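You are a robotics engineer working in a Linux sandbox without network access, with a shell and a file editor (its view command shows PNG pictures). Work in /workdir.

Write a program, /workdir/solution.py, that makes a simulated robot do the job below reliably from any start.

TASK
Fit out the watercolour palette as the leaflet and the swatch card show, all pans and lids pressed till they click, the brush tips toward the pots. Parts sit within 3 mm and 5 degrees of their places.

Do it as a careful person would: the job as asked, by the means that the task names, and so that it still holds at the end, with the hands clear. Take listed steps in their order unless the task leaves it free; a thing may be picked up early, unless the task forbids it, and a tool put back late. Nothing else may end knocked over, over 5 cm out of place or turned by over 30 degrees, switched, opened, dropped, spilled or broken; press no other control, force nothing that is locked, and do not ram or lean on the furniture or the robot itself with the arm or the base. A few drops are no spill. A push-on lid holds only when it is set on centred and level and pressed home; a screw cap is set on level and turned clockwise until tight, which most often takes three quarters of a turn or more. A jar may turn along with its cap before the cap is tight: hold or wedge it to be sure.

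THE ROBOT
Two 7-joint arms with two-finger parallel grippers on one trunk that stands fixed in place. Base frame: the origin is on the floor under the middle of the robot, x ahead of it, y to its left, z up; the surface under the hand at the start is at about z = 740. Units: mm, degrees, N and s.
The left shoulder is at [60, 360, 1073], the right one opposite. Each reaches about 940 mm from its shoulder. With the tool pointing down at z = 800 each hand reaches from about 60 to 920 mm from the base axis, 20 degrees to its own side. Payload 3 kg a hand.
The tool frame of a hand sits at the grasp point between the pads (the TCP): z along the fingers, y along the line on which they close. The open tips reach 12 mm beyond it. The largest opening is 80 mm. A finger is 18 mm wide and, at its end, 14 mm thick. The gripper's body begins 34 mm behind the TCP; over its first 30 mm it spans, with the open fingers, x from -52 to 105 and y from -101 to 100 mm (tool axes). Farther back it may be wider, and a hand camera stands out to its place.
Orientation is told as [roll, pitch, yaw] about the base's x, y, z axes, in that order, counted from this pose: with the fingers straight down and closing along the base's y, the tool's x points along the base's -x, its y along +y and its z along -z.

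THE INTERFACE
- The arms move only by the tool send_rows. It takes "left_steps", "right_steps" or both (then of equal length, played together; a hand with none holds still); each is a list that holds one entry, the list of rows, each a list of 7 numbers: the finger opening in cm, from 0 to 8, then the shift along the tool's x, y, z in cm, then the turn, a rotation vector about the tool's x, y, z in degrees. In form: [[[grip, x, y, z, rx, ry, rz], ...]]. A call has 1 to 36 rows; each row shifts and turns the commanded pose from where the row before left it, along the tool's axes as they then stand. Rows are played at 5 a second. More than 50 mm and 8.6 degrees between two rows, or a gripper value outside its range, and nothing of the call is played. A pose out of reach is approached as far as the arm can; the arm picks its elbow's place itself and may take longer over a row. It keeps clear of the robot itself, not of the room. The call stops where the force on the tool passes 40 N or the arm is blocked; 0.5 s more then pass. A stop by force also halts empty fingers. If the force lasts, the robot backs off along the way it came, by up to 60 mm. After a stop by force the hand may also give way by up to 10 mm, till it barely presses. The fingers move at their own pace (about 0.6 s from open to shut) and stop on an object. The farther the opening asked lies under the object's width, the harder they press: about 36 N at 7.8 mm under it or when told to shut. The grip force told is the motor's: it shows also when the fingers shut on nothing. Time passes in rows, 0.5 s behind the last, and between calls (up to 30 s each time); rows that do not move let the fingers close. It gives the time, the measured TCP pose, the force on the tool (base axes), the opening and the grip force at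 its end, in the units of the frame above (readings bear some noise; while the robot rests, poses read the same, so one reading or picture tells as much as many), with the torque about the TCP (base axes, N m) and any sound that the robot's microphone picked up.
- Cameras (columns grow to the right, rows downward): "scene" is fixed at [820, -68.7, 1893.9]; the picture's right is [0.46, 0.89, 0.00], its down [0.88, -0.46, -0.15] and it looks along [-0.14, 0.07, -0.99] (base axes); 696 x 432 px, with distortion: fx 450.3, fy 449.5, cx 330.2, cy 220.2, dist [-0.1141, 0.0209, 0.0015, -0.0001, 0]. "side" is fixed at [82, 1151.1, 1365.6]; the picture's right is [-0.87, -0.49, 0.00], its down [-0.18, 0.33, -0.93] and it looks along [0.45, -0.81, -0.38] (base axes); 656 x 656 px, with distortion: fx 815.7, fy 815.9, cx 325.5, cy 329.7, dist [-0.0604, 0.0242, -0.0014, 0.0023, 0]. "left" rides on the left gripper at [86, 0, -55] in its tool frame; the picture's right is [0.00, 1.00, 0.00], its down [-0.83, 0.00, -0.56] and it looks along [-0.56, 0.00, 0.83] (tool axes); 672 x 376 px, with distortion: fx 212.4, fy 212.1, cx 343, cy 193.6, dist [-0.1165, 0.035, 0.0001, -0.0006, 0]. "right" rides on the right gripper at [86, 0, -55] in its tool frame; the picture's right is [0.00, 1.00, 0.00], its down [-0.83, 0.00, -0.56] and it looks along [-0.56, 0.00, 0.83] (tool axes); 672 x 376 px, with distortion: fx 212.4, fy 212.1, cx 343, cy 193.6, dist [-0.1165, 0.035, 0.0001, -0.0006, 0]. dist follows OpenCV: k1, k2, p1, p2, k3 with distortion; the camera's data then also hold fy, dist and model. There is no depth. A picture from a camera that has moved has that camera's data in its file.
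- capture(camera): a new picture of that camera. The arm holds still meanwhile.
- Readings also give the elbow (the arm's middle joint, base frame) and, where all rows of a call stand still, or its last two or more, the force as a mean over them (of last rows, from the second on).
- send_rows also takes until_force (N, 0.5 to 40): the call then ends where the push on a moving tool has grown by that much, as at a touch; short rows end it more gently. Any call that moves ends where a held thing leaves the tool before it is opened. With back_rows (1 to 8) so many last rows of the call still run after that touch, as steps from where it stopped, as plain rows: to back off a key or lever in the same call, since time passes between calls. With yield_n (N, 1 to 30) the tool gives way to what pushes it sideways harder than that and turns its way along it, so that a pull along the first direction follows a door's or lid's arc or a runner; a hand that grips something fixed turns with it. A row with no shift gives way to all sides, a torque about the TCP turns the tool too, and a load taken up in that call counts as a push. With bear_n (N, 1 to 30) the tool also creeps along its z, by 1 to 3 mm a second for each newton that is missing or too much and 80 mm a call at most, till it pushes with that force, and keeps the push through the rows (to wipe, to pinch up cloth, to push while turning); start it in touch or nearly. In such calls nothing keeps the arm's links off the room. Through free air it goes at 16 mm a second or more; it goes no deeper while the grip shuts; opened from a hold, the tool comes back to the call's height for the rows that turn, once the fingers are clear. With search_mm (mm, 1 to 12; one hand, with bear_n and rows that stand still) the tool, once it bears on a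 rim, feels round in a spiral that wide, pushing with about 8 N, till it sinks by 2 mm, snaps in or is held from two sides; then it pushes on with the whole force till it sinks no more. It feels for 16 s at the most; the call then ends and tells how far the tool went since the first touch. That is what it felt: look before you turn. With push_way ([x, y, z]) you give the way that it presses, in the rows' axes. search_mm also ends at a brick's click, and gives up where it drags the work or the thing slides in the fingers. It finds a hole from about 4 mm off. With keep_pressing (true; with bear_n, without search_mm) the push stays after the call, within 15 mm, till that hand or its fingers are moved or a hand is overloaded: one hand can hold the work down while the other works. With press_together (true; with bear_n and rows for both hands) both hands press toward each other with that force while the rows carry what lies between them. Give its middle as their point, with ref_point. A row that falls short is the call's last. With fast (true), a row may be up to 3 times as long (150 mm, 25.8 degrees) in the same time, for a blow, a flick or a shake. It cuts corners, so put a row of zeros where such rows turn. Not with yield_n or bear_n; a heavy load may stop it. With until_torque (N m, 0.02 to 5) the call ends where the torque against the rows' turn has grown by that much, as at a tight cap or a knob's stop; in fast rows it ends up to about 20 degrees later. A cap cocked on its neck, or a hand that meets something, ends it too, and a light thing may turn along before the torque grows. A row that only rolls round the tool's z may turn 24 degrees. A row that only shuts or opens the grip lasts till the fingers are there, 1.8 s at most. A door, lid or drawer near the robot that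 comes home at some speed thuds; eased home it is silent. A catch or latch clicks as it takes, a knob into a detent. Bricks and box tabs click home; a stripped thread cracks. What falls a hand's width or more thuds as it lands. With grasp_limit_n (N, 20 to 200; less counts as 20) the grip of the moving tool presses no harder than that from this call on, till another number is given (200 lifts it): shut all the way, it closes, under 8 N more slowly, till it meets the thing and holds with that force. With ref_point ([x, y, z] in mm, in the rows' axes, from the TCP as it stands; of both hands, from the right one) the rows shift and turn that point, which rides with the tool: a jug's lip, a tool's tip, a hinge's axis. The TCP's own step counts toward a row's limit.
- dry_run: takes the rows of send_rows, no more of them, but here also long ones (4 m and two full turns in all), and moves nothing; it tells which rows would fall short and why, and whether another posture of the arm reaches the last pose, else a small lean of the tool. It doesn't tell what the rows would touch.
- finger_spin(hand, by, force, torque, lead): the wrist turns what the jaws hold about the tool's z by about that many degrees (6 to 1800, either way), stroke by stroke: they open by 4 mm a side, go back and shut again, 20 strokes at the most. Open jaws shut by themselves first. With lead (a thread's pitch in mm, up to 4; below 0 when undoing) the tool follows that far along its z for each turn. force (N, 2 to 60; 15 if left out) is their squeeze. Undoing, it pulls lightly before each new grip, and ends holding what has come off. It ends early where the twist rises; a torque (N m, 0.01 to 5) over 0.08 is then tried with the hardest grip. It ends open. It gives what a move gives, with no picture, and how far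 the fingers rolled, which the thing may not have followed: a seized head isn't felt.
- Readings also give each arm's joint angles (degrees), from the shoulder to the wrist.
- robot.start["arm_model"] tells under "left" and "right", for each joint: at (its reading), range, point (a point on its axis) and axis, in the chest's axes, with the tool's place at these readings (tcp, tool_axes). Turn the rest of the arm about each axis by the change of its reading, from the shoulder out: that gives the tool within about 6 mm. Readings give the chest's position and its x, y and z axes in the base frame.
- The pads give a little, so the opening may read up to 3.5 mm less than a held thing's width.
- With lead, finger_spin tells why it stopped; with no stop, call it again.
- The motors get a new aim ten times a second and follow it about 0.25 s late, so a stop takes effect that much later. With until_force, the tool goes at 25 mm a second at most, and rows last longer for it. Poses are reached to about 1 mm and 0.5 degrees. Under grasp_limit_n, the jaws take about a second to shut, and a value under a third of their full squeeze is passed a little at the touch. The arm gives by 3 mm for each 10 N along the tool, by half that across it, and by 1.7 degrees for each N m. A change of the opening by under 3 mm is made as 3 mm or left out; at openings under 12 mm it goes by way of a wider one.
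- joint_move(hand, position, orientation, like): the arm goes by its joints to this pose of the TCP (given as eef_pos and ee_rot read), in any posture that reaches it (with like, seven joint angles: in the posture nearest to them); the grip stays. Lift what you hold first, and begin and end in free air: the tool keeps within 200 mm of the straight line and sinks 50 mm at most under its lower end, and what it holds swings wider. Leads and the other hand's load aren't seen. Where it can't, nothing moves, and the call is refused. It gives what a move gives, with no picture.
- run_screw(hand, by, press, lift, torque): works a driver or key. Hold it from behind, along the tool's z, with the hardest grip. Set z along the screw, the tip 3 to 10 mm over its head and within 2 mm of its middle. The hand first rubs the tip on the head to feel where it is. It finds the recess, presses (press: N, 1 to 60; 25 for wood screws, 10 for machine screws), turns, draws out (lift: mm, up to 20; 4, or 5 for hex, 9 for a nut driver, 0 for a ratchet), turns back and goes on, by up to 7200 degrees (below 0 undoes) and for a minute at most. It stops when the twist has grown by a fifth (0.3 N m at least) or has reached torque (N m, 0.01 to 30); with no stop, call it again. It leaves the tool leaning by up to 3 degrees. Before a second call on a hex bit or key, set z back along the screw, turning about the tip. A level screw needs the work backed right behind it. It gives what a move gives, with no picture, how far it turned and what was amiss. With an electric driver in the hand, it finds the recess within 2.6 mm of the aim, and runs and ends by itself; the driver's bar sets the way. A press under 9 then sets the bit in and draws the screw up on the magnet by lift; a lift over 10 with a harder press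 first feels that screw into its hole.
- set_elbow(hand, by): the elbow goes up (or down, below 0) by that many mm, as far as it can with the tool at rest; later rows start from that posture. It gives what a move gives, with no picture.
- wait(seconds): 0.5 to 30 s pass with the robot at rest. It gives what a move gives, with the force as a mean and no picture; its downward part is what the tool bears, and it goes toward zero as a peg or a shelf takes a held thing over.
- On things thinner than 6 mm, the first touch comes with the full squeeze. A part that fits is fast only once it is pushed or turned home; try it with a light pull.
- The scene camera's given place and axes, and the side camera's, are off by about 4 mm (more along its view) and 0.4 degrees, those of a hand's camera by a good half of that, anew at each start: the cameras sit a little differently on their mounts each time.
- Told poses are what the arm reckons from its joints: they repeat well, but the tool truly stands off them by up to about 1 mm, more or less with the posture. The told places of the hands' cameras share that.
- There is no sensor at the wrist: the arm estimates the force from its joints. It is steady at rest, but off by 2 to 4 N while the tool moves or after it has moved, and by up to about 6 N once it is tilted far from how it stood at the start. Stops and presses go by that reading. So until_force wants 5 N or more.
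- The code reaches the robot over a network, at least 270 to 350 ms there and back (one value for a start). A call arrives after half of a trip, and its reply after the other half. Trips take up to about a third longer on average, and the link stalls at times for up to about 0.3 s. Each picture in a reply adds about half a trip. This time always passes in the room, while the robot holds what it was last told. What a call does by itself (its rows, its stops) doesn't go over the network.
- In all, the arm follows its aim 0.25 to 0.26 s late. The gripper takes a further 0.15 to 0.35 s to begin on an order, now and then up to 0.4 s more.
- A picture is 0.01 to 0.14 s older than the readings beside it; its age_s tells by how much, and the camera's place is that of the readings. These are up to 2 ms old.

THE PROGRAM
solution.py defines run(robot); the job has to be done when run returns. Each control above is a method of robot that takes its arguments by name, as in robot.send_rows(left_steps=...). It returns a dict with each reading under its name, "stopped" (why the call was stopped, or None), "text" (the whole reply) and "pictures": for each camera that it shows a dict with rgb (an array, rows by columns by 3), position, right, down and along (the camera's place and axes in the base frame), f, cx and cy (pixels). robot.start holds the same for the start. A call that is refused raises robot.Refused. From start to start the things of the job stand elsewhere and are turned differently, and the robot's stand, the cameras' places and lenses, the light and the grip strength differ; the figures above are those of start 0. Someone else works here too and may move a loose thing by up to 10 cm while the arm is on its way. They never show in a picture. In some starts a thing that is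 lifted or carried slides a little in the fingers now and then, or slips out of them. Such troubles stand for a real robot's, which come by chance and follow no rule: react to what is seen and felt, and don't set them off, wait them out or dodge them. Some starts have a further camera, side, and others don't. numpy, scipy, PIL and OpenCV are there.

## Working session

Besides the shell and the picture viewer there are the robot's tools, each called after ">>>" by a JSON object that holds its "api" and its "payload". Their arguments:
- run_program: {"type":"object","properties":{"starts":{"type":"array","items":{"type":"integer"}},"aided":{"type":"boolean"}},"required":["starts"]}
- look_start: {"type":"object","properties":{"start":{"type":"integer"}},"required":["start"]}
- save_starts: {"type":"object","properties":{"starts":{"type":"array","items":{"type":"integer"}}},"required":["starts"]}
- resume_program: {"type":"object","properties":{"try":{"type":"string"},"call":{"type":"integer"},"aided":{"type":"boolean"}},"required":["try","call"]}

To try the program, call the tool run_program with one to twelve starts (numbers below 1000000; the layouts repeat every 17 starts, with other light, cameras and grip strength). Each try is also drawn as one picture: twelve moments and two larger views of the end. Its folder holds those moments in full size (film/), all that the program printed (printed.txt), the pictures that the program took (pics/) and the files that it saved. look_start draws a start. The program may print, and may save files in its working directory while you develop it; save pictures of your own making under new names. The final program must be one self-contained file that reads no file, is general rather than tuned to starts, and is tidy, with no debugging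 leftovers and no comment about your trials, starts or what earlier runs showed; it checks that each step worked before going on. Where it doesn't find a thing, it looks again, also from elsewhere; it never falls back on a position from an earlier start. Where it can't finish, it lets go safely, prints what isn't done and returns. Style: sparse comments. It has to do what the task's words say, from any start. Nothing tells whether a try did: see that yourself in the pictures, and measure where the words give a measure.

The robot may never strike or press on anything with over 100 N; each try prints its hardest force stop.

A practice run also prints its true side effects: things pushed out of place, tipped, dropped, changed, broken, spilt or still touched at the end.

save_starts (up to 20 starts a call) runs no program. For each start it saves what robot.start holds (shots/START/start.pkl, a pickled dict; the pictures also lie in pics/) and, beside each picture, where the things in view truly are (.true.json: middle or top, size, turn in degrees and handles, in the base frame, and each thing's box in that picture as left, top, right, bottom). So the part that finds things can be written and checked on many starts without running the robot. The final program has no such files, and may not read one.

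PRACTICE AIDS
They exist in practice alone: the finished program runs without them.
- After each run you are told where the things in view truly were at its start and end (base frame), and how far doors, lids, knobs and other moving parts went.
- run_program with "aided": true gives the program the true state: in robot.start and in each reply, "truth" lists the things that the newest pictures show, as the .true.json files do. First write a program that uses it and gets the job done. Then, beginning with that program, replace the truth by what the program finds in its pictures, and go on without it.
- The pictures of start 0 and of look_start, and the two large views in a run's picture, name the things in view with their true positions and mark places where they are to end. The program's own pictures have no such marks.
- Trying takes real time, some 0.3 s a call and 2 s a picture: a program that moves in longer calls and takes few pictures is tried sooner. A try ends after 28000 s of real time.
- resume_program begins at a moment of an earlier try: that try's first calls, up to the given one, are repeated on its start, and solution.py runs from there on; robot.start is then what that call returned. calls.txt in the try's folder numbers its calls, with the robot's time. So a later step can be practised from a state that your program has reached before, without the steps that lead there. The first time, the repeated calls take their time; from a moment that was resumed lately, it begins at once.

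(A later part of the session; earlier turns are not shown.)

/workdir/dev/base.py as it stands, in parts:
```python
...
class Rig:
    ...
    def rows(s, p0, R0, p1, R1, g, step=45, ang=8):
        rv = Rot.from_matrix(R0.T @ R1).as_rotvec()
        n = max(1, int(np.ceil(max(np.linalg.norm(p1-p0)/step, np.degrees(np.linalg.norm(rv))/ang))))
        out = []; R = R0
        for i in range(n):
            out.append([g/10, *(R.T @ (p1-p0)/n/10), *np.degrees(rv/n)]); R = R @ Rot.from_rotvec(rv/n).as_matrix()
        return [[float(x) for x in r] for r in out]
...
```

```bash
cd /workdir; grep -v '^      move' runs/010_start0/log.txt | grep -v '^ *\[' | cut -c1-260 | head -150
```

```text
palette [589.01   3.06 740.   270.02   0.     0.  ] 0.44827095973089565
calibrated [589.69  -0.75 740.   270.07   0.     0.  ] [ 1.52  0.37 -2.95 -0.36 -0.04 -0.26 -0.    0.38  0.07] [-1.53  0.01  0.14 -0.19 -0.29 -0.11  0.   -0.38 -0.  ]
leaflet [806.64  -2.55 740.    -1.16   0.     0.  ] 0.5926129387917382
card [833.22 368.68 740.    -7.7    0.     0.  ] 0.6204386438796666
calibrated [589.98   0.41 740.   270.06   0.     0.  ] [ 2.14  0.68 -2.3  -0.35 -0.1  -0.28 -0.15  1.    0.09] [-0.32  0.19  0.17 -0.15 -0.25 -0.1   0.15 -1.    0.06]
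  seen brush [715.62 219.19 753.   272.84] 1.35 [0.72 0.66 0.95] 2
  seen brush [755.66 221.3  753.   273.23] 1.24 [0.69 0.61 1.56] 1
  seen brush [ 484.37 -370.43  753.     88.98] 0.39 [0.37 0.11 2.18] 0
  seen brush [ 342.35 -388.98  753.    338.15] 0.37 [0.36 0.18 4.1 ] 0
  seen pot [ 864.94 -421.84  740.      0.  ] 1.26 [0.76 0.67 4.39] 2
  seen pot [ 685.8  -296.18  740.      0.  ] 1.16 [0.73 0.63 4.92] 1
  seen pot [715.03 -88.66 740.     0.  ] 0.31 [0.25 0.3  5.98] 0
  seen pot [ 653.2  -445.41  740.      0.  ] 0.27 [0.29 0.22 5.92] 0
  seen pot [ 680.91 -456.75  740.      0.  ] 0.24 [0.31 0.2  6.85] 0
  seen pot [ 424.16 -428.35  740.      0.  ] 0.2 [0.21 0.24 6.31] 0
  seen pot [454.55 200.97 740.     0.  ] 0.19 [0.22 0.26 7.15] 0
  seen pot [ 452.69 -428.71  740.      0.  ] 0.09 [0.2  0.15 6.35] 0
  seen pot [ 756.46 -185.51  740.      0.  ] 0.07 [0.2  0.17 7.35] 0
  seen lid [ 665.91 -452.58  740.      0.  ] 1.45 [0.77 0.85 4.22] 2
  seen lid [ 731.46 -102.69  740.      0.  ] 1.23 [0.66 0.81 5.96] 1
  seen lid [463.68 210.55 740.     0.  ] 0.17 [0.2  0.23 6.58] 0
  seen lid [ 750.45 -169.89  740.      0.  ] 0.14 [0.21 0.14 5.53] 0
  seen lid [422.78 -15.33 740.     0.  ] 0.03 [0.24 0.15 9.09] 0
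  seen pan [ 577.86 -331.34  740.     94.43] 1.56 [0.81 0.77 0.42] 12
  seen pan [ 515.36 -189.3   740.     39.49] 1.52 [0.74 0.8  0.3 ] 11
  seen pan [ 738.86 -171.61  740.    173.32] 1.45 [0.67 0.79 0.23] 10
  seen pan [719.24  60.7  740.   159.09] 1.45 [0.69 0.78 0.46] 9
  seen pan [ 424.74 -429.98  740.      1.67] 1.41 [0.75 0.7  1.  ] 8
  seen pan [449.65 211.14 740.   144.64] 1.37 [0.78 0.61 0.44] 7
  seen pan [ 484.23 -269.48  740.     24.27] 1.35 [0.56 0.79 0.16] 6
  seen pan [411.25 -13.75 740.   172.75] 1.33 [0.6  0.76 0.74] 5
  seen pan [ 779.   -357.92  740.     10.34] 1.32 [0.7  0.64 0.52] 4
  seen pan [550.52 244.86 740.    -1.64] 1.27 [0.63 0.66 0.41] 3
  seen pan [692.67 337.24 740.    74.65] 1.21 [0.61 0.62 0.57] 2
  seen pan [464.19 105.93 740.   174.54] 0.83 [0.28 0.56 0.17] 1
    confirm None pan [47, 49] [463.02 105.78 740.   174.4 ] moved [-1.16 -0.15  0.   -0.15] 0.56
  seen pan [432.75 -17.13 740.   172.31] 0.7 [0.49 0.36 3.72] 0
  seen pan [ 931.33 -228.91  740.      0.14] 0.51 [0.2  0.32 0.32] 0
  seen pan [ 978.5  -201.29  740.     -0.97] 0.48 [0.17 0.39 2.  ] 0
  seen pan [ 921.67 -229.62  740.     84.58] 0.4 [0.14 0.27 0.41] 0
  seen pan [ 986.49 -273.71  740.      3.85] 0.39 [0.13 0.32 1.57] 0
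  seen pan [ 391.37 -200.86  740.     91.72] 0.35 [0.12 0.24 0.27] 0
  seen pan [ 948.03 -229.3   740.    178.9 ] 0.35 [0.12 0.27 1.07] 0
  seen pan [ 888.93 -223.16  740.     88.83] 0.34 [0.15 0.21 0.37] 0
  seen pan [907.11 243.83 740.    81.4 ] 0.34 [0.18 0.26 2.37] 0
  seen pan [ 355.02 -161.15  740.      0.49] 0.33 [0.14 0.23 1.22] 0
  seen pan [870.55 225.24 740.   175.64] 0.32 [0.18 0.15 0.06] 0
  seen pan [ 359.82 -491.49  740.     81.37] 0.32 [0.13 0.2  0.08] 0
  seen pan [328.48 212.37 740.    87.17] 0.32 [0.13 0.2  0.15] 0
  seen pan [ 329.39 -135.42  740.     92.11] 0.31 [0.16 0.17 0.52] 0
  seen pan [328.42 338.63 740.    93.42] 0.3 [0.14 0.16 0.14] 0
  seen pan [ 358.25 -185.34  740.     89.81] 0.3 [0.12 0.2  0.58] 0
  seen pan [359.34 329.54 740.    91.09] 0.29 [0.12 0.18 0.22] 0
  seen pan [ 343.14 -159.54  740.    140.39] 0.28 [0.13 0.21 1.49] 0
  seen pan [333.55 314.6  740.   179.65] 0.28 [0.13 0.16 0.28] 0
  seen pan [359.59 316.09 740.    89.57] 0.27 [0.12 0.18 0.86] 0
  seen pan [863.47 226.04 740.   173.23] 0.27 [0.14 0.13 0.08] 0
  seen pan [ 917.56 -514.59  740.     89.86] 0.26 [0.12 0.14 0.22] 0
  seen pan [ 329.33 -148.9   740.     87.42] 0.23 [0.13 0.14 1.17] 0
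  seen pan [328.55 326.58 740.    93.09] 0.23 [0.14 0.12 0.86] 0
  seen pan [915.42 222.72 740.     1.46] 0.23 [0.24 0.   0.22] 0
  seen pan [893.32 220.   740.    -0.44] 0.23 [0.23 0.   0.12] 0
  seen pan [884.25 223.29 740.   178.85] 0.17 [0.17 0.   0.04] 0
colours [('red', 0.4, 10.2), ('blue', 0.3, 15.0), ('green', 0.2, 14.4), ('teal', 0.5, 16.8), ('yellow', 1.0, 5.0), ('orange', 0.4, 6.6), ('beige', 0.2, 5.0), ('brown', 0.7, 5.0), ('black', 0.5, 4.5), ('pink', 0.4, 12.5), ('purple', 0.6, 14.3), ('grey', 0.2, 4.
colours [('blue', 4.4, 10.2), ('green', 4.9, 10.2)]
colours [('blue', 4.2, 11.3), ('green', 6.0, 11.3)]
colours [('black', 0.9, 16.9), ('red', 1.6, 16.9)]
STEP yellow pan 118.1 Grasp(hand='right', turn=0, lean=0, roll=0, width=np.float64(30.0), goal=array([642.36, 116.46, 752.  , 450.06,   0.  ,   0.  ]))
    confirm yellow pan [52] [ 426.09 -430.2   740.      0.53] moved [ 1.35 -0.22  0.   -1.15] 0.75
    confirm yellow pan [52, 55] [ 426.23 -429.6   739.78    1.32] moved [ 0.14  0.61 -0.22  0.79] 0.69
    gripped 28.8 36.1
    offset [-0.68  0.4  11.68]
    in hand 59 [-1.15  0.45  0.  ] 0.12 0.78
    palette [59] [589.47   0.12 740.32 270.     0.07  -0.  ] 0.6
    in hand 61 [-1.79  0.7   0.  ] 0.49 0.7
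    palette [59, 61] [589.37   0.27 740.29 269.99   0.06  -0.04] 0.56
      bear 7 {} [642.45 115.5  769.86  90.2    0.2   -0.2 ] [0.4, -1.0, 6.9] False
    first yellow pan off [ 0.48 -0.26 -0.26]
      reply 64 ['heard: snap']
      bear 22 {} [642.15 115.3  768.76  90.4    0.1   -0.6 ] [0.3, -1.6, 22.6] True
    pressed yellow pan True off [ 0.26 -0.04 -1.36]
TROUBLE Trouble('the hand fell short')
STEP yellow pan 147.0 Grasp(hand='right', turn=0, lean=0, roll=0, width=np.float64(30.0), goal=array([641.89, 116.26, 752.  , 449.99,   0.  ,   0.  ]))
    confirm yellow pan [69] [641.31 117.44 751.08  90.87] moved [-0.61  0.94  0.    0.47] 0.89
    confirm yellow pan [69, 72] [641.36 117.28 751.33  90.25] moved [ 0.05 -0.16  0.25 -0.63] 0.8
    gripped 28.9 35.9
    offset [ 0.39  0.3  11.33]
      reply 74 ['heard: pop']
    in hand 76 [-0.72  0.42 -0.  ] 0.16 0.73
    palette [76] [588.74   0.28 740.08 270.19   0.11  -0.08] 0.59
    in hand 78 [-0.2   0.29 -0.  ] 0.05 0.8
    palette [76, 78] [588.66   0.12 739.94 270.22   0.15  -0.1 ] 0.56
      bear 7 {} [640.95 117.5  769.66  90.6   -0.6   -0.1 ] [1.7, -0.4, 6.8] False
    first yellow pan off [ 0.8  -0.15 -0.01]
      reply 81 ['heard: snap']
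      bear 22 {} [640.95 117.6  768.86  90.5   -0.2   -0.4 ] [0.5, -1.2, 21.6] True
    pressed yellow pan True off [ 0.97 -0.2  -0.81]
TROUBLE Trouble('the hand fell short')
STEP yellow pan 170.7 Grasp(hand='right', turn=0, lean=0, roll=0, width=np.float64(30.0), goal=array([640.71, 116.33, 752.  , 450.22,   0.  ,   0.  ]))
    confirm yellow pan [86] [640.02 117.   751.53  90.95] moved [-0.87 -0.27  0.    0.45] 0.8
    confirm yellow pan [86, 89] [640.13 116.99 751.57  90.93] moved [ 0.11 -0.02  0.04 -0.02] 0.78
    gripped 28.9 35.8
    offset [-0.17  0.42 11.88]
      reply 91 ['heard: pop']
    in hand 93 [ 0.2   0.45 -0.  ] -1.41 0.82
    palette [93] [587.9   -0.36 739.72 270.47   0.18  -0.11] 0.6
    in hand 95 [-0.17  0.66  0.  ] -1.02 0.71
    palette [93, 95] [587.64  -0.35 739.66 270.43   0.22  -0.15] 0.53
      reply 97 ['heard: snap']
      bear 7 {} [639.35 117.   769.26  90.4   -1.    -0.2 ] [-1.5, -0.5, 7.3] True
    first yellow pan off [ 1.06  0.16 -0.87]
    pressed yellow pan True off [ 1.06  0.16 -0.87]
STEP orange pan 192.2 Grasp(hand='right', turn=0, lean=0, roll=0, width=np.float64(30.0), goal=array([639.47,  89.04, 752.  , 450.43,   0.  ,   0.  ]))
    confirm orange pan [102] [448.86 211.91 740.   143.87] moved [-0.79  0.77  0.   -0.77] 0.84
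    confirm orange pan [102, 105] [449.03 211.44 740.77 144.05] moved [ 0.17 -0.47  0.77  0.19] 0.68
    gripped 29.1 36.1
    offset [ 0.32 -1.08  9.38]
    in hand 110 [ 0.54  1.24 -0.  ] 1.25 0.58
    palette [110] [587.93  -0.53 740.   270.6    0.11  -0.07] 0.61
    in hand 112 [ 0.74  0.97 -0.  ] 0.61 0.67
    palette [110, 112] [587.81  -0.43 739.92 270.55   0.14  -0.08] 0.56
      bear 7 {} [639.95  90.2  768.36  90.6   -0.     0.  ] [-0.5, -1.8, 7.4] False
    first orange pan off [ 0.47 -0.04  0.75]
      bear 22 {} [639.95  90.3  768.26  91.    -0.1   -0.1 ] [-0.7, -0.9, 20.9] False
    pressed orange pan False off [ 0.55 -0.06  0.65]
      reply 117 ['stopped in row 4 (right hand): the held thing left the tool; the commanded pose is now the measured one']
TROUBLE Trouble('stopped in row 4 (right hand): the held thing left the tool; the commanded pose is now the measured one')
STEP orange pan 219.6 Grasp(hand='right', turn=0, lean=0, roll=0, width=np.float64(30.0), goal=array([639.46,  89.06, 752.  , 450.55,   0.  ,   0.  ]))
    confirm orange pan [120] [637.48  89.66 752.87  90.78] moved [-2.02  0.08  0.   -0.22] 0.86
    confirm orange pan [120, 123] [637.09  89.79 752.66  91.13] moved [-0.39  0.13 -0.21  0.35] 0.68
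    gripped 28.8 36.4
    offset [-0.35  0.36 11.6 ]
    in hand 127 [-0.07  0.61  0.  ] 0.51 0.78
    palette [127] [586.15  -1.01 739.77 270.86   0.15  -0.04] 0.6
    in hand 129 [-0.09  0.32  0.  ] 0.32 0.72
    palette [127, 129] [586.19  -0.98 739.87 270.85   0.19  -0.08] 0.55
      bear 7 {} [637.55  89.4  770.06  91.2    0.5   -0.1 ] [1.2, -0.5, 7.3] False
    first orange pan off [ 1.15 -0.07  0.21]
      reply 132 ['heard: snap']
      bear 22 {} [637.65  89.8  768.96  90.9   -0.    -0.3 ] [0.6, -3.7, 21.8] True
    pressed orange pan True off [ 1.45 -0.22 -0.89]
TROUBLE Trouble('the hand fell short')
STEP orange pan 243.0 Grasp(hand='right', turn=0, lean=0, roll=0, width=np.float64(30.0), goal=array([637.37,  88.78, 752.  , 450.85,   0.  ,   0.  ]))
    confirm orange pan [137] [636.43  88.92 751.36  91.47] moved [-1.11 -1.28  0.    0.57] 0.86
    confirm orange pan [137, 140] [636.92  88.28 752.53  91.77] moved [ 0.49 -0.64  1.18  0.3 ] 0.82
    gripped 28.8 36.2
    offset [ 0.17  0.48 11.12]
      reply 143 ['heard: pop']
    in hand 145 [0.32 0.76 0.  ] -0.28 0.79
    palette [145] [585.75  -1.46 739.9  271.03   0.06  -0.01] 0.61
```

```bash
cd /workdir; grep -v '^ *\[' runs/010_start0/log.txt | sed -n '/STEP yellow/,$p' | cut -c1-200 | head -40;  grep -v '^ *\[' runs/010_start0/log.txt | tail -42 | cut -c1-220; cat > dev/rec.py <<'E'
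import pickle,sys,numpy as np
def records(d):
    f=open(f'{d}/rec.pkl','rb'); R=[]
    while True:
        try: R.append(pickle.load(f))
        except EOFError: return R
if __name__=='__main__':
    R=records(sys.argv[1]); a,b=map(int,sys.argv[2:4])
    for n,name,kw,r in R[a:b+1]:
        if name!='send_rows': print(n,name); continue
        h='left' if 'left_steps' in kw else 'right'; rows=np.array(kw[h+'_steps'][0])
        print(n,h[0],len(rows),'g%.1f'%(rows[-1,0]*10),np.round(rows[:,1:4].sum(0)*10,1),{k:v for k,v in kw.items() if 'steps' not in k and k!='push_way'},r[h+'_eef_pos'],r[h+'_ee_rot'],'F',r[h+'_contact_force'],'w',r[h+'_width'],r[h+'_finger_force'],'t',r['clock'],[l[:200] for l in r['text'].split('\n') if not l.startswith(('left','right','clock','chest'))])
E
python dev/rec.py runs/010_start0 58 68; python dev/rec.py runs/010_start0 113 119
```

```text
STEP yellow pan 118.1 Grasp(hand='right', turn=0, lean=0, roll=0, width=np.float64(30.0), goal=array([642.36, 116.46, 752.  , 450.06,   0.  ,   0.  ]))
      move left [400. 520. 950.   0.   0.   0.] miss [-1.05 -0.3   0.39] [ 0.1  0.1 -0.3]
      move right [ 424.74 -429.98  842.5     1.67    0.      0.  ] miss [-0.89  0.38  0.36] [0.   0.   0.17]
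    confirm yellow pan [52] [ 426.09 -430.2   740.      0.53] moved [ 1.35 -0.22  0.   -1.15] 0.75
      move right [ 426.09 -430.2   774.      0.53    0.      0.  ] miss [-0.54 -0.3   0.46] [ 0.    0.   -0.07]
      move right [ 426.09 -430.2   757.5     0.53    0.      0.  ] miss [-0.54  0.2  -0.14] [ 0.    0.   -0.07]
    confirm yellow pan [52, 55] [ 426.23 -429.6   739.78    1.32] moved [ 0.14  0.61 -0.22  0.79] 0.69
    gripped 28.8 36.1
    offset [-0.68  0.4  11.68]
      move right [ 425.99 -430.16  803.68    0.54   -0.      0.  ] miss [-0.53  0.26 -0.22] [ 0.    0.   -0.06]
      move right [642.36 115.78 804.68  90.06   0.     0.  ] miss [-0.01  0.22  1.38] [-0.1   0.   -0.14]
    in hand 59 [-1.15  0.45  0.  ] 0.12 0.78
    palette [59] [589.47   0.12 740.32 270.     0.07  -0.  ] 0.6
      move right [641.98 115.42 776.24  90.     0.     0.  ] miss [0.07 0.08 0.51] [-0.1  0.  -0.2]
    in hand 61 [-1.79  0.7   0.  ] 0.49 0.7
    palette [59, 61] [589.37   0.27 740.29 269.99   0.06  -0.04] 0.56
      move right [642.23 115.06 775.24  89.99   0.     0.  ] miss [-0.18  0.44  0.81] [-0.1   0.   -0.21]
      bear 7 {} [642.45 115.5  769.86  90.2    0.2   -0.2 ] [0.4, -1.0, 6.9] False
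    first yellow pan off [ 0.48 -0.26 -0.26]
      reply 64 ['heard: snap']
      bear 22 {} [642.15 115.3  768.76  90.4    0.1   -0.6 ] [0.3, -1.6, 22.6] True
    pressed yellow pan True off [ 0.26 -0.04 -1.36]
      move right [642.15 115.3  798.08  90.4    0.1   -0.6 ] miss [ -3.1   -2.7  -16.02] [-0.3  0.5  0.4]
TROUBLE Trouble('the hand fell short')
STEP yellow pan 147.0 Grasp(hand='right', turn=0, lean=0, roll=0, width=np.float64(30.0), goal=array([641.89, 116.26, 752.  , 449.99,   0.  ,   0.  ]))
      move right [639.05 112.6  798.94  90.    -0.4   -0.3 ] miss [ 0.4   0.5  -0.09] [-0. -0. -0.]
      move right [641.92 116.5  853.58  90.4    0.     0.  ] miss [0.73 0.8  1.18] [-0.1  0.2 -0.1]
    confirm yellow pan [69] [641.31 117.44 751.08  90.87] moved [-0.61  0.94  0.    0.47] 0.89
      move right [641.31 117.44 785.08  90.87   0.     0.  ] miss [ 0.14  0.26 -0.02] [-0.1   0.1  -0.13]
      move right [641.31 117.44 768.58  90.87   0.     0.  ] miss [ 0.14  0.16 -0.22] [-0.1   0.1  -0.13]
    confirm yellow pan [69, 72] [641.36 117.28 751.33  90.25] moved [ 0.05 -0.16  0.25 -0.63] 0.8
    gripped 28.9 35.9
    offset [ 0.39  0.3  11.33]
      reply 74 ['heard: pop']
      move right [641.34 117.47 803.34  90.9   -0.02   0.02] miss [-0.39  0.43  0.51] [-0.08  0.08 -0.1 ]
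      move right [641.89 116.65 804.33  89.99   0.     0.  ] miss [0.06 0.05 0.43] [ 0.    0.1  -0.01]
    in hand 76 [-0.72  0.42 -0.  ] 0.16 0.73
    palette [76] [588.74   0.28 740.08 270.19   0.11  -0.08] 0.59
      move right [640.83 116.82 775.82  90.19   0.     0.  ] miss [ 0.22  0.18 -0.06] [-0.    0.1   0.09]
    in hand 78 [-0.2   0.29 -0.  ] 0.05 0.8
    pressed red pan True off [-0.54 -0.15  0.49]
      move right [631.95  60.   799.51  92.7   -0.     0.2 ] miss [ -1.8   -2.5  -12.35] [-0.7  0.2  0.1]
TROUBLE Trouble('the hand fell short')
STEP pink pan 492.6 Grasp(hand='left', turn=0, lean=0, roll=0, width=np.float64(30.0), goal=array([632.62,  33.59, 752.  , 271.85,   0.  ,   0.  ]))
      move right [630.15  57.5  799.24  92.6   -0.2    0.9 ] miss [-0.3   0.2  -0.69] [-0.   0.1  0. ]
      move right [ 400. -520.  950.   -0.    0.    0.] miss [-1.15  1.    1.46] [ 0.1 -0.1  0.1]
      move left [550.52 244.86 842.5   -1.64   0.     0.  ] miss [ 0.33  0.44 -0.41] [ 0.3   0.1  -0.44]
    confirm pink pan [314] [550.29 245.48 740.    -3.23] moved [-0.23  0.62  0.   -1.59] 0.78
      move left [550.29 245.48 774.    -3.23   0.     0.  ] miss [ 0.26  0.22 -0.61] [-0.2   0.1  -0.23]
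      move left [550.29 245.48 757.5   -3.23   0.     0.  ] miss [ 0.66 -0.08 -0.21] [-0.2   0.1  -0.23]
    confirm pink pan [314, 317] [549.73 245.58 741.07  -3.17] moved [-0.55  0.1   1.07  0.06] 0.56
      move left [549.73 245.58 758.57  -3.17   0.     0.  ] miss [ 0.42  0.22 -0.38] [-0.2   0.1  -0.17]
    gripped 28.8 36.0
    offset [ 0.48 -0.03 11.32]
      move left [549.82 245.63 803.38  -3.14  -0.02   0.04] miss [ 0.13  0.07 -0.1 ] [ 0.14  0.18 -0.14]
      move left [632.64  33.12 804.32 -88.15   0.     0.  ] miss [ 0.91  0.48 -0.23] [0.1  0.   0.05]
    in hand 322 [-0.72  0.51 -0.  ] -2.8 0.65
    palette [322] [581.67  -2.92 739.79 271.76   0.03  -0.02] 0.64
      move left [633.08  33.19 775.24 -88.24   0.     0.  ] miss [ 0.67 -0.19  0.14] [-0.1  -0.1  -0.04]
    in hand 324 [-0.62  0.58  0.  ] -1.51 0.67
    palette [322, 324] [581.7   -2.91 739.99 271.71   0.06  -0.  ] 0.59
      move left [632.85  33.45 774.24 -88.29   0.     0.  ] miss [-0.1   0.25  0.34] [-0.   -0.1  -0.19]
      bear 7 {} [632.35  33.8  771.49 -88.    -0.2    0.1 ] [-0.7, -0.5, 6.2] False
    first pink pan off [-0.41 -0.47  2.14]
      reply 327 ['the left tool went since the first touch: [0.2, 0.1, -0.9]', 'stopped in row 8 (left hand): it sank and bears again, or is held from two sides; the commanded pose is now the measured one']
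TROUBLE Trouble('stopped in row 8 (left hand): it sank and bears again, or is held from two sides; the commanded pose is now the measured one')
      move left [632.95  33.7  803.58 -87.8   -0.6   -0.7 ] miss [-0.1 -0.1 -0.9] [ 0.1 -0.  -0. ]
      move left [729.72  -0.18 804.32 -87.8    0.     0.  ] miss [-0.17  0.38 -0.73] [0.  0.  0.2]
      move left [729.72  -0.18 762.32 -87.8    0.     0.  ] miss [ 0.23  0.08 -0.53] [0.  0.  0.1]
      bear 6 {} [730.25  -0.2  758.19 -87.9   -0.    -0.1 ] [-0.1, 0.6, 5.6] False
      move left [730.25  -0.2  787.87 -87.9   -0.    -0.1 ] miss [-0.4  -0.1  -2.58] [ 0.3  0.2 -0. ]
STEP pink pan 534.0 Grasp(hand='right', turn=90, lean=0, roll=0, width=np.float64(20.0), goal=array([730. ,   0. , 740. ,  47.1,   0. ,   0. ]))
      move left [730.17  -0.22 800.68 -87.9   -0.04  -0.16] miss [-0.32  0.12 -1.69] [ 0.14  0.16 -0.  ]
      move left [400. 520. 950.   0.   0.   0.] miss [-0.05 -0.   -0.41] [0.3 0.2 0.1]
      move right [730.51  -0.02 842.5    2.1    0.     0.  ] miss [ 0.04  0.02 -0.54] [ 0.4  0.1 -0. ]
    confirm pink pan [337] [730.96   5.   740.   -86.98] moved [0.45 5.02 0.   0.92] 0.0
TROUBLE Gone(Part(kind=Kind(name='pan', places={'yellow': (-116.0, 52.5), 'orange': (-89.0, 52.5), 'red': (-62.0, 52.5), 'pink': (-35.0, 52.5), 'purple': (-8.0, 52.5), 'blue': (19.0, 52.5), 'teal': (-116.0, -1.5), 'green
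       ...,
LOST pink pan [730.51  -0.02]
      move right [730.52  -0.02 859.13   2.1   -0.02  -0.08] miss [-0.17  0.32 -0.37] [ 0.22 -0.12  0.  ]
      move right [747.3  -29.1  908.56 -60.   -20.     0.  ] miss [-0.05  0.3   0.2 ] [-0.07  0.    0.19]
      move right [713.73  29.05 908.56 120.   -20.     0.  ] miss [ 26.32 -48.15  -0.8 ] [-50.37  -0.15 139.91]
58 r 18 g0.0 [-477.2  229.6   -1. ] {} [642.2, 117.0, 806.0] [0.1, 0.0, 90.2] F [0.1, -1.4, -1.7] w 28.8 35.8 t 134.9 []
59 capture
60 r 3 g0.0 [ 0.4  0.4 28.7] {} [641.9, 116.5, 776.7] [0.1, 0.0, 90.2] F [-0.6, -0.5, -2.0] w 28.8 36.0 t 136.9 []
61 capture
62 r 2 g0.0 [ 0.4 -0.2  1.1] {} [641.9, 116.5, 776.0] [0.1, 0.0, 90.2] F [-0.1, 0.0, -0.7] w 28.8 35.7 t 138.7 []
63 r 8 g0.0 [0. 0. 0.] {'bear_n': 7, 'yield_n': 2} [642.3, 116.5, 769.8] [-0.2, -0.2, 90.2] F [0.4, -1.0, 6.9] w 28.8 35.9 t 141.1 []
64 r 8 g0.0 [0. 0. 0.] {'bear_n': 22, 'yield_n': 2} [642.0, 116.3, 768.7] [-0.6, -0.1, 90.4] F [0.3, -1.6, 22.6] w 28.9 36.0 t 143.5 ['heard: snap']
65 r 3 g37.0 [0. 0. 0.] {} [642.0, 116.3, 768.6] [-0.6, -0.1, 90.5] F [1.2, -0.7, -2.0] w 36.9 0.1 t 145.6 []
66 r 3 g37.0 [ -0.1  -0.3 -29.3] {} [638.9, 113.6, 782.0] [-0.3, 0.4, 90.0] F [0.6, -1.1, -2.4] w 36.9 0.1 t 147.0 []
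67 r 2 g40.0 [  0.1  -0.1 -16.9] {} [639.3, 114.1, 798.8] [-0.3, 0.4, 90.0] F [-0.2, 0.1, -2.6] w 39.9 0.0 t 148.2 []
68 r 3 g40.0 [ -3.5  -3.  -54.7] {} [642.5, 118.3, 854.7] [0.1, 0.2, 90.5] F [1.2, -0.3, -1.9] w 39.9 0.1 t 149.7 []
113 r 2 g0.0 [-0.4 -0.4  0.9] {} [640.1, 90.8, 772.2] [0.0, -0.2, 90.7] F [-0.3, -2.1, -1.2] w 29.1 36.5 t 211.0 []
114 r 8 g0.0 [0. 0. 0.] {'bear_n': 7, 'yield_n': 2} [639.8, 91.2, 768.3] [0.0, 0.0, 90.6] F [-0.5, -1.8, 7.4] w 29.1 36.2 t 213.4 []
115 r 8 g0.0 [0. 0. 0.] {'bear_n': 22, 'yield_n': 2} [639.8, 91.3, 768.2] [-0.1, 0.1, 91.0] F [-0.7, -0.9, 20.9] w 29.1 35.8 t 215.8 []
116 r 3 g37.0 [0. 0. 0.] {} [639.6, 91.5, 767.5] [0.2, 0.2, 90.7] F [-3.3, -1.2, -1.4] w 37.4 35.4 t 218.2 []
117 r 4 g37.0 [  0.1  -0.1 -31.6] {} [637.5, 88.9, 784.7] [0.2, 0.5, 90.8] F [-0.3, 0.8, -3.3] w 29.7 7.4 t 219.6 ['stopped in row 4 (right hand): the held thing left the tool; the commanded pose is now the measured one']
118 r 2 g40.0 [  0.1   0.  -14.1] {} [637.3, 88.5, 798.4] [0.3, 0.5, 90.8] F [-0.8, -0.6, -2.2] w 39.8 0.1 t 220.8 []
119 r 3 g40.0 [ -1.4  -1.7 -56.6] {} [639.1, 90.9, 855.1] [0.1, 0.1, 90.8] F [-1.6, -2.9, -2.2] w 39.8 0.1 t 222.2 []
```

```bash
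cd /workdir; python - <<'E'
import pickle,glob
for d in ('009','008','007'):
  for f in sorted(glob.glob(f'runs/{d}_start0/snap*')):
    if d=='009' and not ('after' in f or '_in' in f): continue
    r=pickle.load(open(f,'rb'))['reading']; h=f.split('_')[3]
    if d=='009': print(f[-22:],r[h+'_eef_pos'],r[h+'_contact_force'])
E
cat runs/008_start0/log.txt 2>/dev/null | cut -c1-200 | head -60; cat dev/e4.py; python dev/rec.py runs/010_start0 99 108;  python dev/rec.py runs/010_start0 335 345
```

```text
/snap_004_right_in.pkl [641.7, -96.1, 777.3] [-0.5, 2.4, 24.0]
ap_005_right_after.pkl [638.1, -99.6, 825.0] [-1.0, 0.1, -2.1]
/snap_010_right_in.pkl [582.1, -96.1, 778.9] [-0.6, -1.8, 24.8]
ap_011_right_after.pkl [578.8, -98.8, 826.0] [0.1, -0.6, -3.0]
/snap_016_right_in.pkl [642.2, -95.4, 792.7] [-1.7, -1.7, 29.9]
ap_017_right_after.pkl [638.0, -96.4, 821.9] [1.0, -1.9, -2.9]
/snap_022_right_in.pkl [582.3, -95.6, 792.6] [-0.1, -2.1, 30.2]
ap_023_right_after.pkl [579.0, -97.4, 823.3] [-0.5, 0.0, -4.9]
0/snap_028_left_in.pkl [543.5, 37.5, 768.6] [0.0, -0.5, 20.8]
nap_029_left_after.pkl [540.4, 39.0, 828.2] [0.8, -1.8, -1.4]
0/snap_034_left_in.pkl [515.1, 38.6, 771.1] [-1.4, -0.8, 24.9]
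nap_035_left_after.pkl [512.3, 40.1, 828.7] [-0.2, -0.8, -0.8]
PAN 0 (0, 0)
grip z 757.3 err [ 0.1  0.2 -0.1] F [-0.3, 0.2, -1.9] w 28.9 36.3 [] t 10.3
hover z 777.0 err [-0.6  0.1  1. ] F [0.0, 0.7, -2.8] w 28.9 35.8 [] t 15.7
step z 769.4 err [0.1 0.4 5.4] F [-5.9, -3.4, 8.4] w 28.9 35.9 [] t 17.9
step z 769.4 err [0.1 0.5 7.4] F [-7.7, -2.7, 11.7] w 28.9 35.9 [] t 19.3
step z 768.4 err [0.  0.6 8.4] F [-7.0, -4.6, 15.1] w 28.9 35.7 ['heard: snap'] t 20.7
step z 768.4 err [ 0.1  0.7 10.4] F [-12.0, -7.3, 19.6] w 28.9 35.7 [] t 22.1
step z 768.3 err [ 0.1  0.7 12.3] F [-14.2, -9.0, 24.0] w 28.9 35.8 [] t 23.6
step z 768.2 err [ 0.2  0.8 14.2] F [-13.5, -7.4, 26.0] w 28.9 35.4 [] t 25.0
step z 768.1 err [ 0.3  0.8 16.1] F [-14.5, -8.5, 28.1] w 28.9 36.2 [] t 26.4
step z 768.1 err [ 0.3  0.9 18.1] F [-13.4, -9.5, 30.8] w 28.9 36.2 [] t 27.8
step z 768.3 err [ 0.5  0.9 20.3] F [-6.9, -3.9, 3.4] w 28.9 36.1 ['stops so far: 1, the hardest at 42 N', 'stopped in row 2 (right hand): the force on the tool passed its limit at 42 N (the readings 
open z 768.3 err [0. 0. 0.] F [0.2, -1.5, -1.4] w 39.9 0.0 ['stops so far: 1, the hardest at 42 N'] t 31.7
None z 798.3 err [ 0.3 -0.2 -1.7] F [0.1, -1.4, -3.2] w 39.9 0.2 ['stops so far: 1, the hardest at 42 N'] t 32.7
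PAN 1 (0, 0)
None z 829.1 err [ 2.7  0.2 -0.9] F [-1.4, -0.7, -4.3] w 49.9 0.2 ['stops so far: 1, the hardest at 42 N'] t 37.2
None z 785.6 err [-1.5 -1.   0.6] F [1.6, -0.1, -2.6] w 49.9 0.1 ['stops so far: 1, the hardest at 42 N'] t 39.1
None z 757.3 err [-0.8  0.  -0.2] F [-0.4, 0.6, -2.8] w 49.9 0.0 ['stops so far: 1, the hardest at 42 N'] t 40.4
grip z 757.3 err [-0.6 -0.1 -0.1] F [0.4, 1.0, -1.9] w 28.8 35.9 ['stops so far: 1, the hardest at 42 N'] t 42.4
None z 799.6 err [-0.4 -0.7 -0.4] F [-0.3, 1.6, -3.0] w 0.0 26.3 ['stops so far: 1, the hardest at 42 N', 'stopped in row 3 (right hand): the held thing left the tool; the commanded pose is now the me
None z 799.4 err [-0.9 -0.1 -0.6] F [1.9, -3.6, -1.8] w 0.0 26.5 ['stops so far: 1, the hardest at 42 N'] t 47.6
hover z 776.4 err [-0.7  1.3  0.4] F [-0.7, 0.0, -1.3] w 0.0 26.4 ['stops so far: 1, the hardest at 42 N'] t 48.8
down z 769.5 err [-0.2  0.2 -0.5] F [1.9, -0.2, -1.6] w 0.0 26.4 ['stops so far: 1, the hardest at 42 N'] t 50.4
bear10 z 764.4 err [ 0.  -0.1 -5.4] F [-5.6, -5.8, 10.1] w 0.0 27.1 ['stops so far: 1, the hardest at 42 N'] t 52.6
bear15 z 764.4 err [0.1 0.1 0. ] F [-8.2, -8.1, 15.8] w 0.0 26.9 ['stops so far: 1, the hardest at 42 N'] t 54.8
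bear20 z 764.4 err [0.1 0.1 0. ] F [-9.7, -9.5, 19.0] w 0.0 26.6 ['stops so far: 1, the hardest at 42 N'] t 57.1
bear25 z 764.4 err [0.1 0.1 0. ] F [-12.0, -11.4, 24.6] w 0.0 26.5 ['stops so far: 1, the hardest at 42 N'] t 59.3
bear30 z 764.3 err [ 0.2  0.1 -0.1] F [-13.4, -12.0, 30.9] w 0.0 26.7 ['stops so far: 1, the hardest at 42 N'] t 61.5
open z 764.4 err [0.5 0.4 0.1] F [-0.3, 1.0, -2.6] w 2.2 0.1 ['stops so far: 1, the hardest at 42 N'] t 68.8
None z 777.3 err [ -0.9  -0.6 -22.7] F [-0.4, -1.7, -9.8] w 2.2 0.1 ['stops so far: 1, the hardest at 42 N'] t 69.9
PAN 2 (0, 0)
None z 831.6 err [ 0.8 -0.5  1.6] F [1.8, -1.4, -7.6] w 2.2 0.0 ['stops so far: 1, the hardest at 42 N'] t 73.4
None z 787.1 err [ 0.9 -0.1  2.1] F [2.2, 0.7, -7.5] w 2.2 0.0 ['stops so far: 1, the hardest at 42 N'] t 75.3
None z 765.1 err [1.2 0.  7.6] F [-0.5, -0.6, -3.3] w 1.8 0.1 ['stops so far: 2, the hardest at 42 N', 'stopped in row 2 (right hand): the force on the tool passed its limit at 40 N (the readings are 
grip z 765.1 err [0. 0. 0.] F [0.1, -1.0, -2.7] w 1.8 0.0 ['stops so far: 2, the hardest at 42 N'] t 83.0
None z 800.2 err [0.8 0.9 0.2] F [-0.3, 0.5, -3.3] w 0.0 27.9 ['stops so far: 2, the hardest at 42 N'] t 84.7
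None z 796.4 err [ 0.9  0.3 -3.6] F [0.2, -0.2, -1.0] w 0.0 28.4 ['stops so far: 2, the hardest at 42 N'] t 86.9
hover z 776.1 err [-0.1 -0.1  0.1] F [-0.2, 0.1, -1.3] w 0.0 28.2 ['stops so far: 2, the hardest at 42 N'] t 88.8
down z 770.9 err [ 0.  -0.   0.9] F [-0.3, -1.3, -1.9] w 0.0 28.1 ['stops so far: 2, the hardest at 42 N'] t 90.5
None z 771.0 err [ 0.  -0.   0.5] F [-0.3, -1.3, -1.8] w 36.0 0.1 ['stops so far: 2, the hardest at 42 N'] t 92.1
None z 785.3 err [0.7 0.2 0.3] F [-0.3, -1.3, -1.6] w 36.0 0.1 ['stops so far: 2, the hardest at 42 N'] t 93.2
None z 785.2 err [0.1 0.2 0.1] F [-0.5, -1.3, -1.8] w 0.0 27.7 ['stops so far: 2, the hardest at 42 N'] t 94.8
top z 777.7 err [ 0.1 -0.3 -0.3] F [-1.1, -0.8, -1.6] w 0.0 28.1 ['stops so far: 2, the hardest at 42 N'] t 96.0
bear10 z 753.4 err [ -0.5  -0.3 -24.5] F [-6.3, -4.9, 12.2] w 0.0 27.6 ['stops so far: 2, the hardest at 42 N'] t 98.2
bear20 z 753.4 err [0. 0. 0.] F [-10.6, -7.6, 20.2] w 0.0 28.2 ['stops so far: 2, the hardest at 42 N'] t 100.4
bear30 z 753.3 err [ 0.  -0.1 -0.1] F [-13.9, -8.9, 30.0] w 0.0 27.8 ['stops so far: 2, the hardest at 42 N'] t 102.7
open z 753.4 err [ 0.4 -0.2  0.1] F [-1.1, -1.5, -2.4] w 40.0 0.0 ['stops so far: 2, the hardest at 42 N'] t 105.8
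None z 784.1 err [ -0.3   0.6 -15.9] F [-1.8, -2.3, -4.2] w 40.0 0.2 ['stops so far: 2, the hardest at 42 N'] t 107.1
PAN 3 (2.5, 0)
None z 835.1 err [0.3 1.4 5.1] F [-1.1, 0.7, -2.5] w 49.9 0.0 ['stops so far: 2, the hardest at 42 N'] t 110.2
None z 784.9 err [-0.8 -1.2 -0.1] F [0.2, -0.2, -1.1] w 49.9 0.1 ['stops so far: 2, the hardest at 42 N'] t 111.6
None z 776.0 err [-0.6 -1.1 18.5] F [-1.2, -1.2, 0.2] w 49.9 0.0 ['stops so far: 3, the hardest at 42 N', 'stopped in row 2 (right hand): the force on the tool passed its limit at 40 N (the readings a
grip z 776.0 err [-0.1  0.   0. ] F [-0.5, -0.4, -2.3] w 0.0 26.9 ['stops so far: 3, the hardest at 42 N'] t 114.8
None z 799.7 err [-0.6  0.1 -0.3] F [-0.9, 0.1, -2.3] w 0.0 26.6 ['stops so far: 3, the hardest at 42 N'] t 116.0
None z 795.0 err [-0.4  0.6 -5. ] F [1.6, -0.7, -1.8] w 0.0 27.1 ['stops so far: 3, the hardest at 42 N'] t 118.9
hover z 776.3 err [-0.3 -0.8  0.3] F [2.3, 0.8, -2.9] w 0.0 26.8 ['stops so far: 3, the hardest at 42 N'] t 120.1
down z 772.6 err [ 0.2 -0.4 -0.4] F [1.7, -0.3, -1.7] w 0.0 26.9 ['stops so far: 3, the hardest at 42 N'] t 121.3
search z 753.3 err [ -5.3  -2.  -19.5] F [0.2, -1.2, 0.2] w 0.0 26.6 ['the right tool went since the first touch: [-5.3, -1.5, 0.0]', 'stops so far: 4, the hardest at 42 N', 'stopped in row 3 (right h
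open z 753.3 err [ 1.1 -0.5  0. ] F [1.7, 0.3, -1.4] w 40.0 0.0 ['stops so far: 4, the hardest at 42 N'] t 131.3
None z 799.2 err [ 0.3  0.5 -0.8] F [-0.4, 0.0, -2.1] w 40.0 0.1 ['stops so far: 4, the hardest at 42 N'] t 132.5
def run(robot):
    log = open('log.txt', 'w'); sys.stdout, old = log, sys.stdout
    g = Rig2(robot); h = 'right'
    g.go('left', [400, 520, 950], yawR(0))
    pans = [((577, -331, 92), 2, 0, (0, 0)), ((425, -430, 0), 0, 0, (0, 0)), ((515, -189, 40), 5, 0, (0, 0)), ((484, -270, 24), 2, 1, (2.5, 0)), ((411, -14, -8), 3, 1, (0, 2.5))]
    for n, ((x, y, a), k, row, off) in enumerate(pans):
        print('PAN', n, off)
        y += 1.0
        g.go(h, [x, y, 830], yawR(a), 50); g.go(h, [x, y, 785], hold=1)
        g.go(h, [x, y, 757.5], step=15); g.go(h, g=0, hold=2, tag='grip')
        g.go(h, [x, y, 800], step=20)
        w = np.array([642.4 - 54*row + off[0], 49.95 - (k-2.5)*27.06 + off[1]])
        g.go(h, [*w, 800], yawR(90))
        g.go(h, [*w, 776], step=15, tag='hover')
        if n == 0:
            for z in np.arange(764, 740, -2):
                r = g.go(h, [*w, z], hold=2, step=3, tag='step')
                if r['stopped'] or r[h+'_contact_force'][2] > 32: break
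        elif n == 1:
            g.go(h, [*w, 770], step=2, tag='down')
            for f in (10, 15, 20, 25, 30): g.go(h, hold=6, bear_n=f, tag=f'bear{f}')
        elif n == 2:
            g.go(h, [*w, 770], step=2, tag='down'); g.go(h, g=36, hold=1); g.go(h, [*w, 785]); g.go(h, g=0, hold=1); g.go(h, [*w, 778], step=4, tag='top')
            for f in (10, 20, 30): g.go(h, hold=6, bear_n=f, tag=f'bear{f}')
        elif n == 3:
            g.go(h, [*w, 773], step=2, tag='down')
            g.go(h, hold=2, bear_n=25, search_mm=4, tag='search')
        else:
            g.go(h, [*w, 773], step=2, tag='down')
            g.go(h, hold=8, bear_n=8, yield_n=2, tag='yield'); g.go(h, hold=8, bear_n=25, yield_n=2, tag='yield')
        g.snap(h, 'in')
        g.go(h, g=40, hold=1, tag='open'); g.go(h, [*w, 800]); g.snap(h, 'after')
    g.go(h, [640, 30, 850], yawR(0, -15), 80); g.snap(h, 'end')
    sys.stdout = old; log.close()
99 r 3 g37.0 [  0.5  -0.1 -29.1] {} [638.8, 117.4, 793.6] [-0.1, 1.5, 90.5] F [0.1, -2.0, -3.1] w 36.9 0.0 t 192.2 []
100 r 2 g40.0 [ 0.  -0.  -1.6] {} [638.7, 117.6, 794.9] [-0.1, 1.5, 90.5] F [1.4, -1.1, -2.3] w 39.9 0.0 t 193.9 []
101 r 8 g40.0 [-156.1  130.8  -46.2] {} [448.1, 211.3, 839.6] [0.1, 0.2, 144.8] F [1.4, 0.6, -2.6] w 39.9 0.0 t 196.3 []
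102 capture
103 r 3 g40.0 [-1.  -0.5 67.9] {} [447.7, 211.1, 771.7] [0.3, 0.1, 144.1] F [0.9, -0.3, -1.8] w 39.9 0.0 t 198.2 []
104 r 3 g40.0 [-0.1 -0.4 16.1] {'until_force': 12} [447.9, 211.9, 755.1] [0.3, 0.1, 144.1] F [1.0, 1.3, -1.1] w 39.9 0.1 t 199.9 []
105 capture
106 r 2 g40.0 [ 0.4  0.  -1.2] {} [448.0, 211.8, 756.1] [0.3, 0.1, 144.1] F [1.2, 0.2, -1.5] w 39.9 0.1 t 201.6 []
107 r 3 g0.0 [0. 0. 0.] {} [448.0, 211.8, 756.1] [0.3, 0.1, 144.1] F [1.8, -0.5, -1.3] w 29.1 36.1 t 203.4 []
108 r 3 g0.0 [  0.1   0.2 -45.3] {} [447.8, 211.3, 802.1] [0.3, 0.1, 144.1] F [2.2, 0.9, -2.1] w 29.1 36.3 t 204.9 []
335 l 15 g40.0 [ 548.4  101.5 -149.2] {} [400.1, 519.0, 949.5] [-0.3, 0.2, -0.1] F [1.0, -2.0, 0.8] w 39.8 0.1 t 539.2 []
336 r 15 g30.0 [-339.4  514.1  107.8] {} [730.4, 1.0, 841.9] [-0.4, 0.1, 2.1] F [0.3, -0.8, -3.7] w 29.8 0.1 t 543.1 []
337 capture
338 r 3 g30.0 [0. 0. 0.] {} [730.5, 0.7, 841.9] [-0.4, 0.0, 2.1] F [-0.1, -0.7, -3.9] w 29.8 0.0 t 545.0 []
339 r 2 g80.0 [  0.   -0.  -16.7] {} [730.2, 1.3, 858.7] [-0.3, -0.1, 2.1] F [-0.2, -0.6, -1.2] w 80.0 0.0 t 546.9 []
340 r 10 g80.0 [-18.3 -18.2 -53.3] {} [747.1, -27.8, 908.7] [0.0, 20.0, -60.2] F [1.1, 1.6, -1.9] w 80.0 0.2 t 549.7 []
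341 capture
342 r 25 g80.0 [ 2.6 42.6  1. ] {} [739.9, -18.1, 907.7] [0.0, 19.6, -28.7] F [2.3, -1.6, -1.8] w 80.0 0.0 t 552.3 []
```

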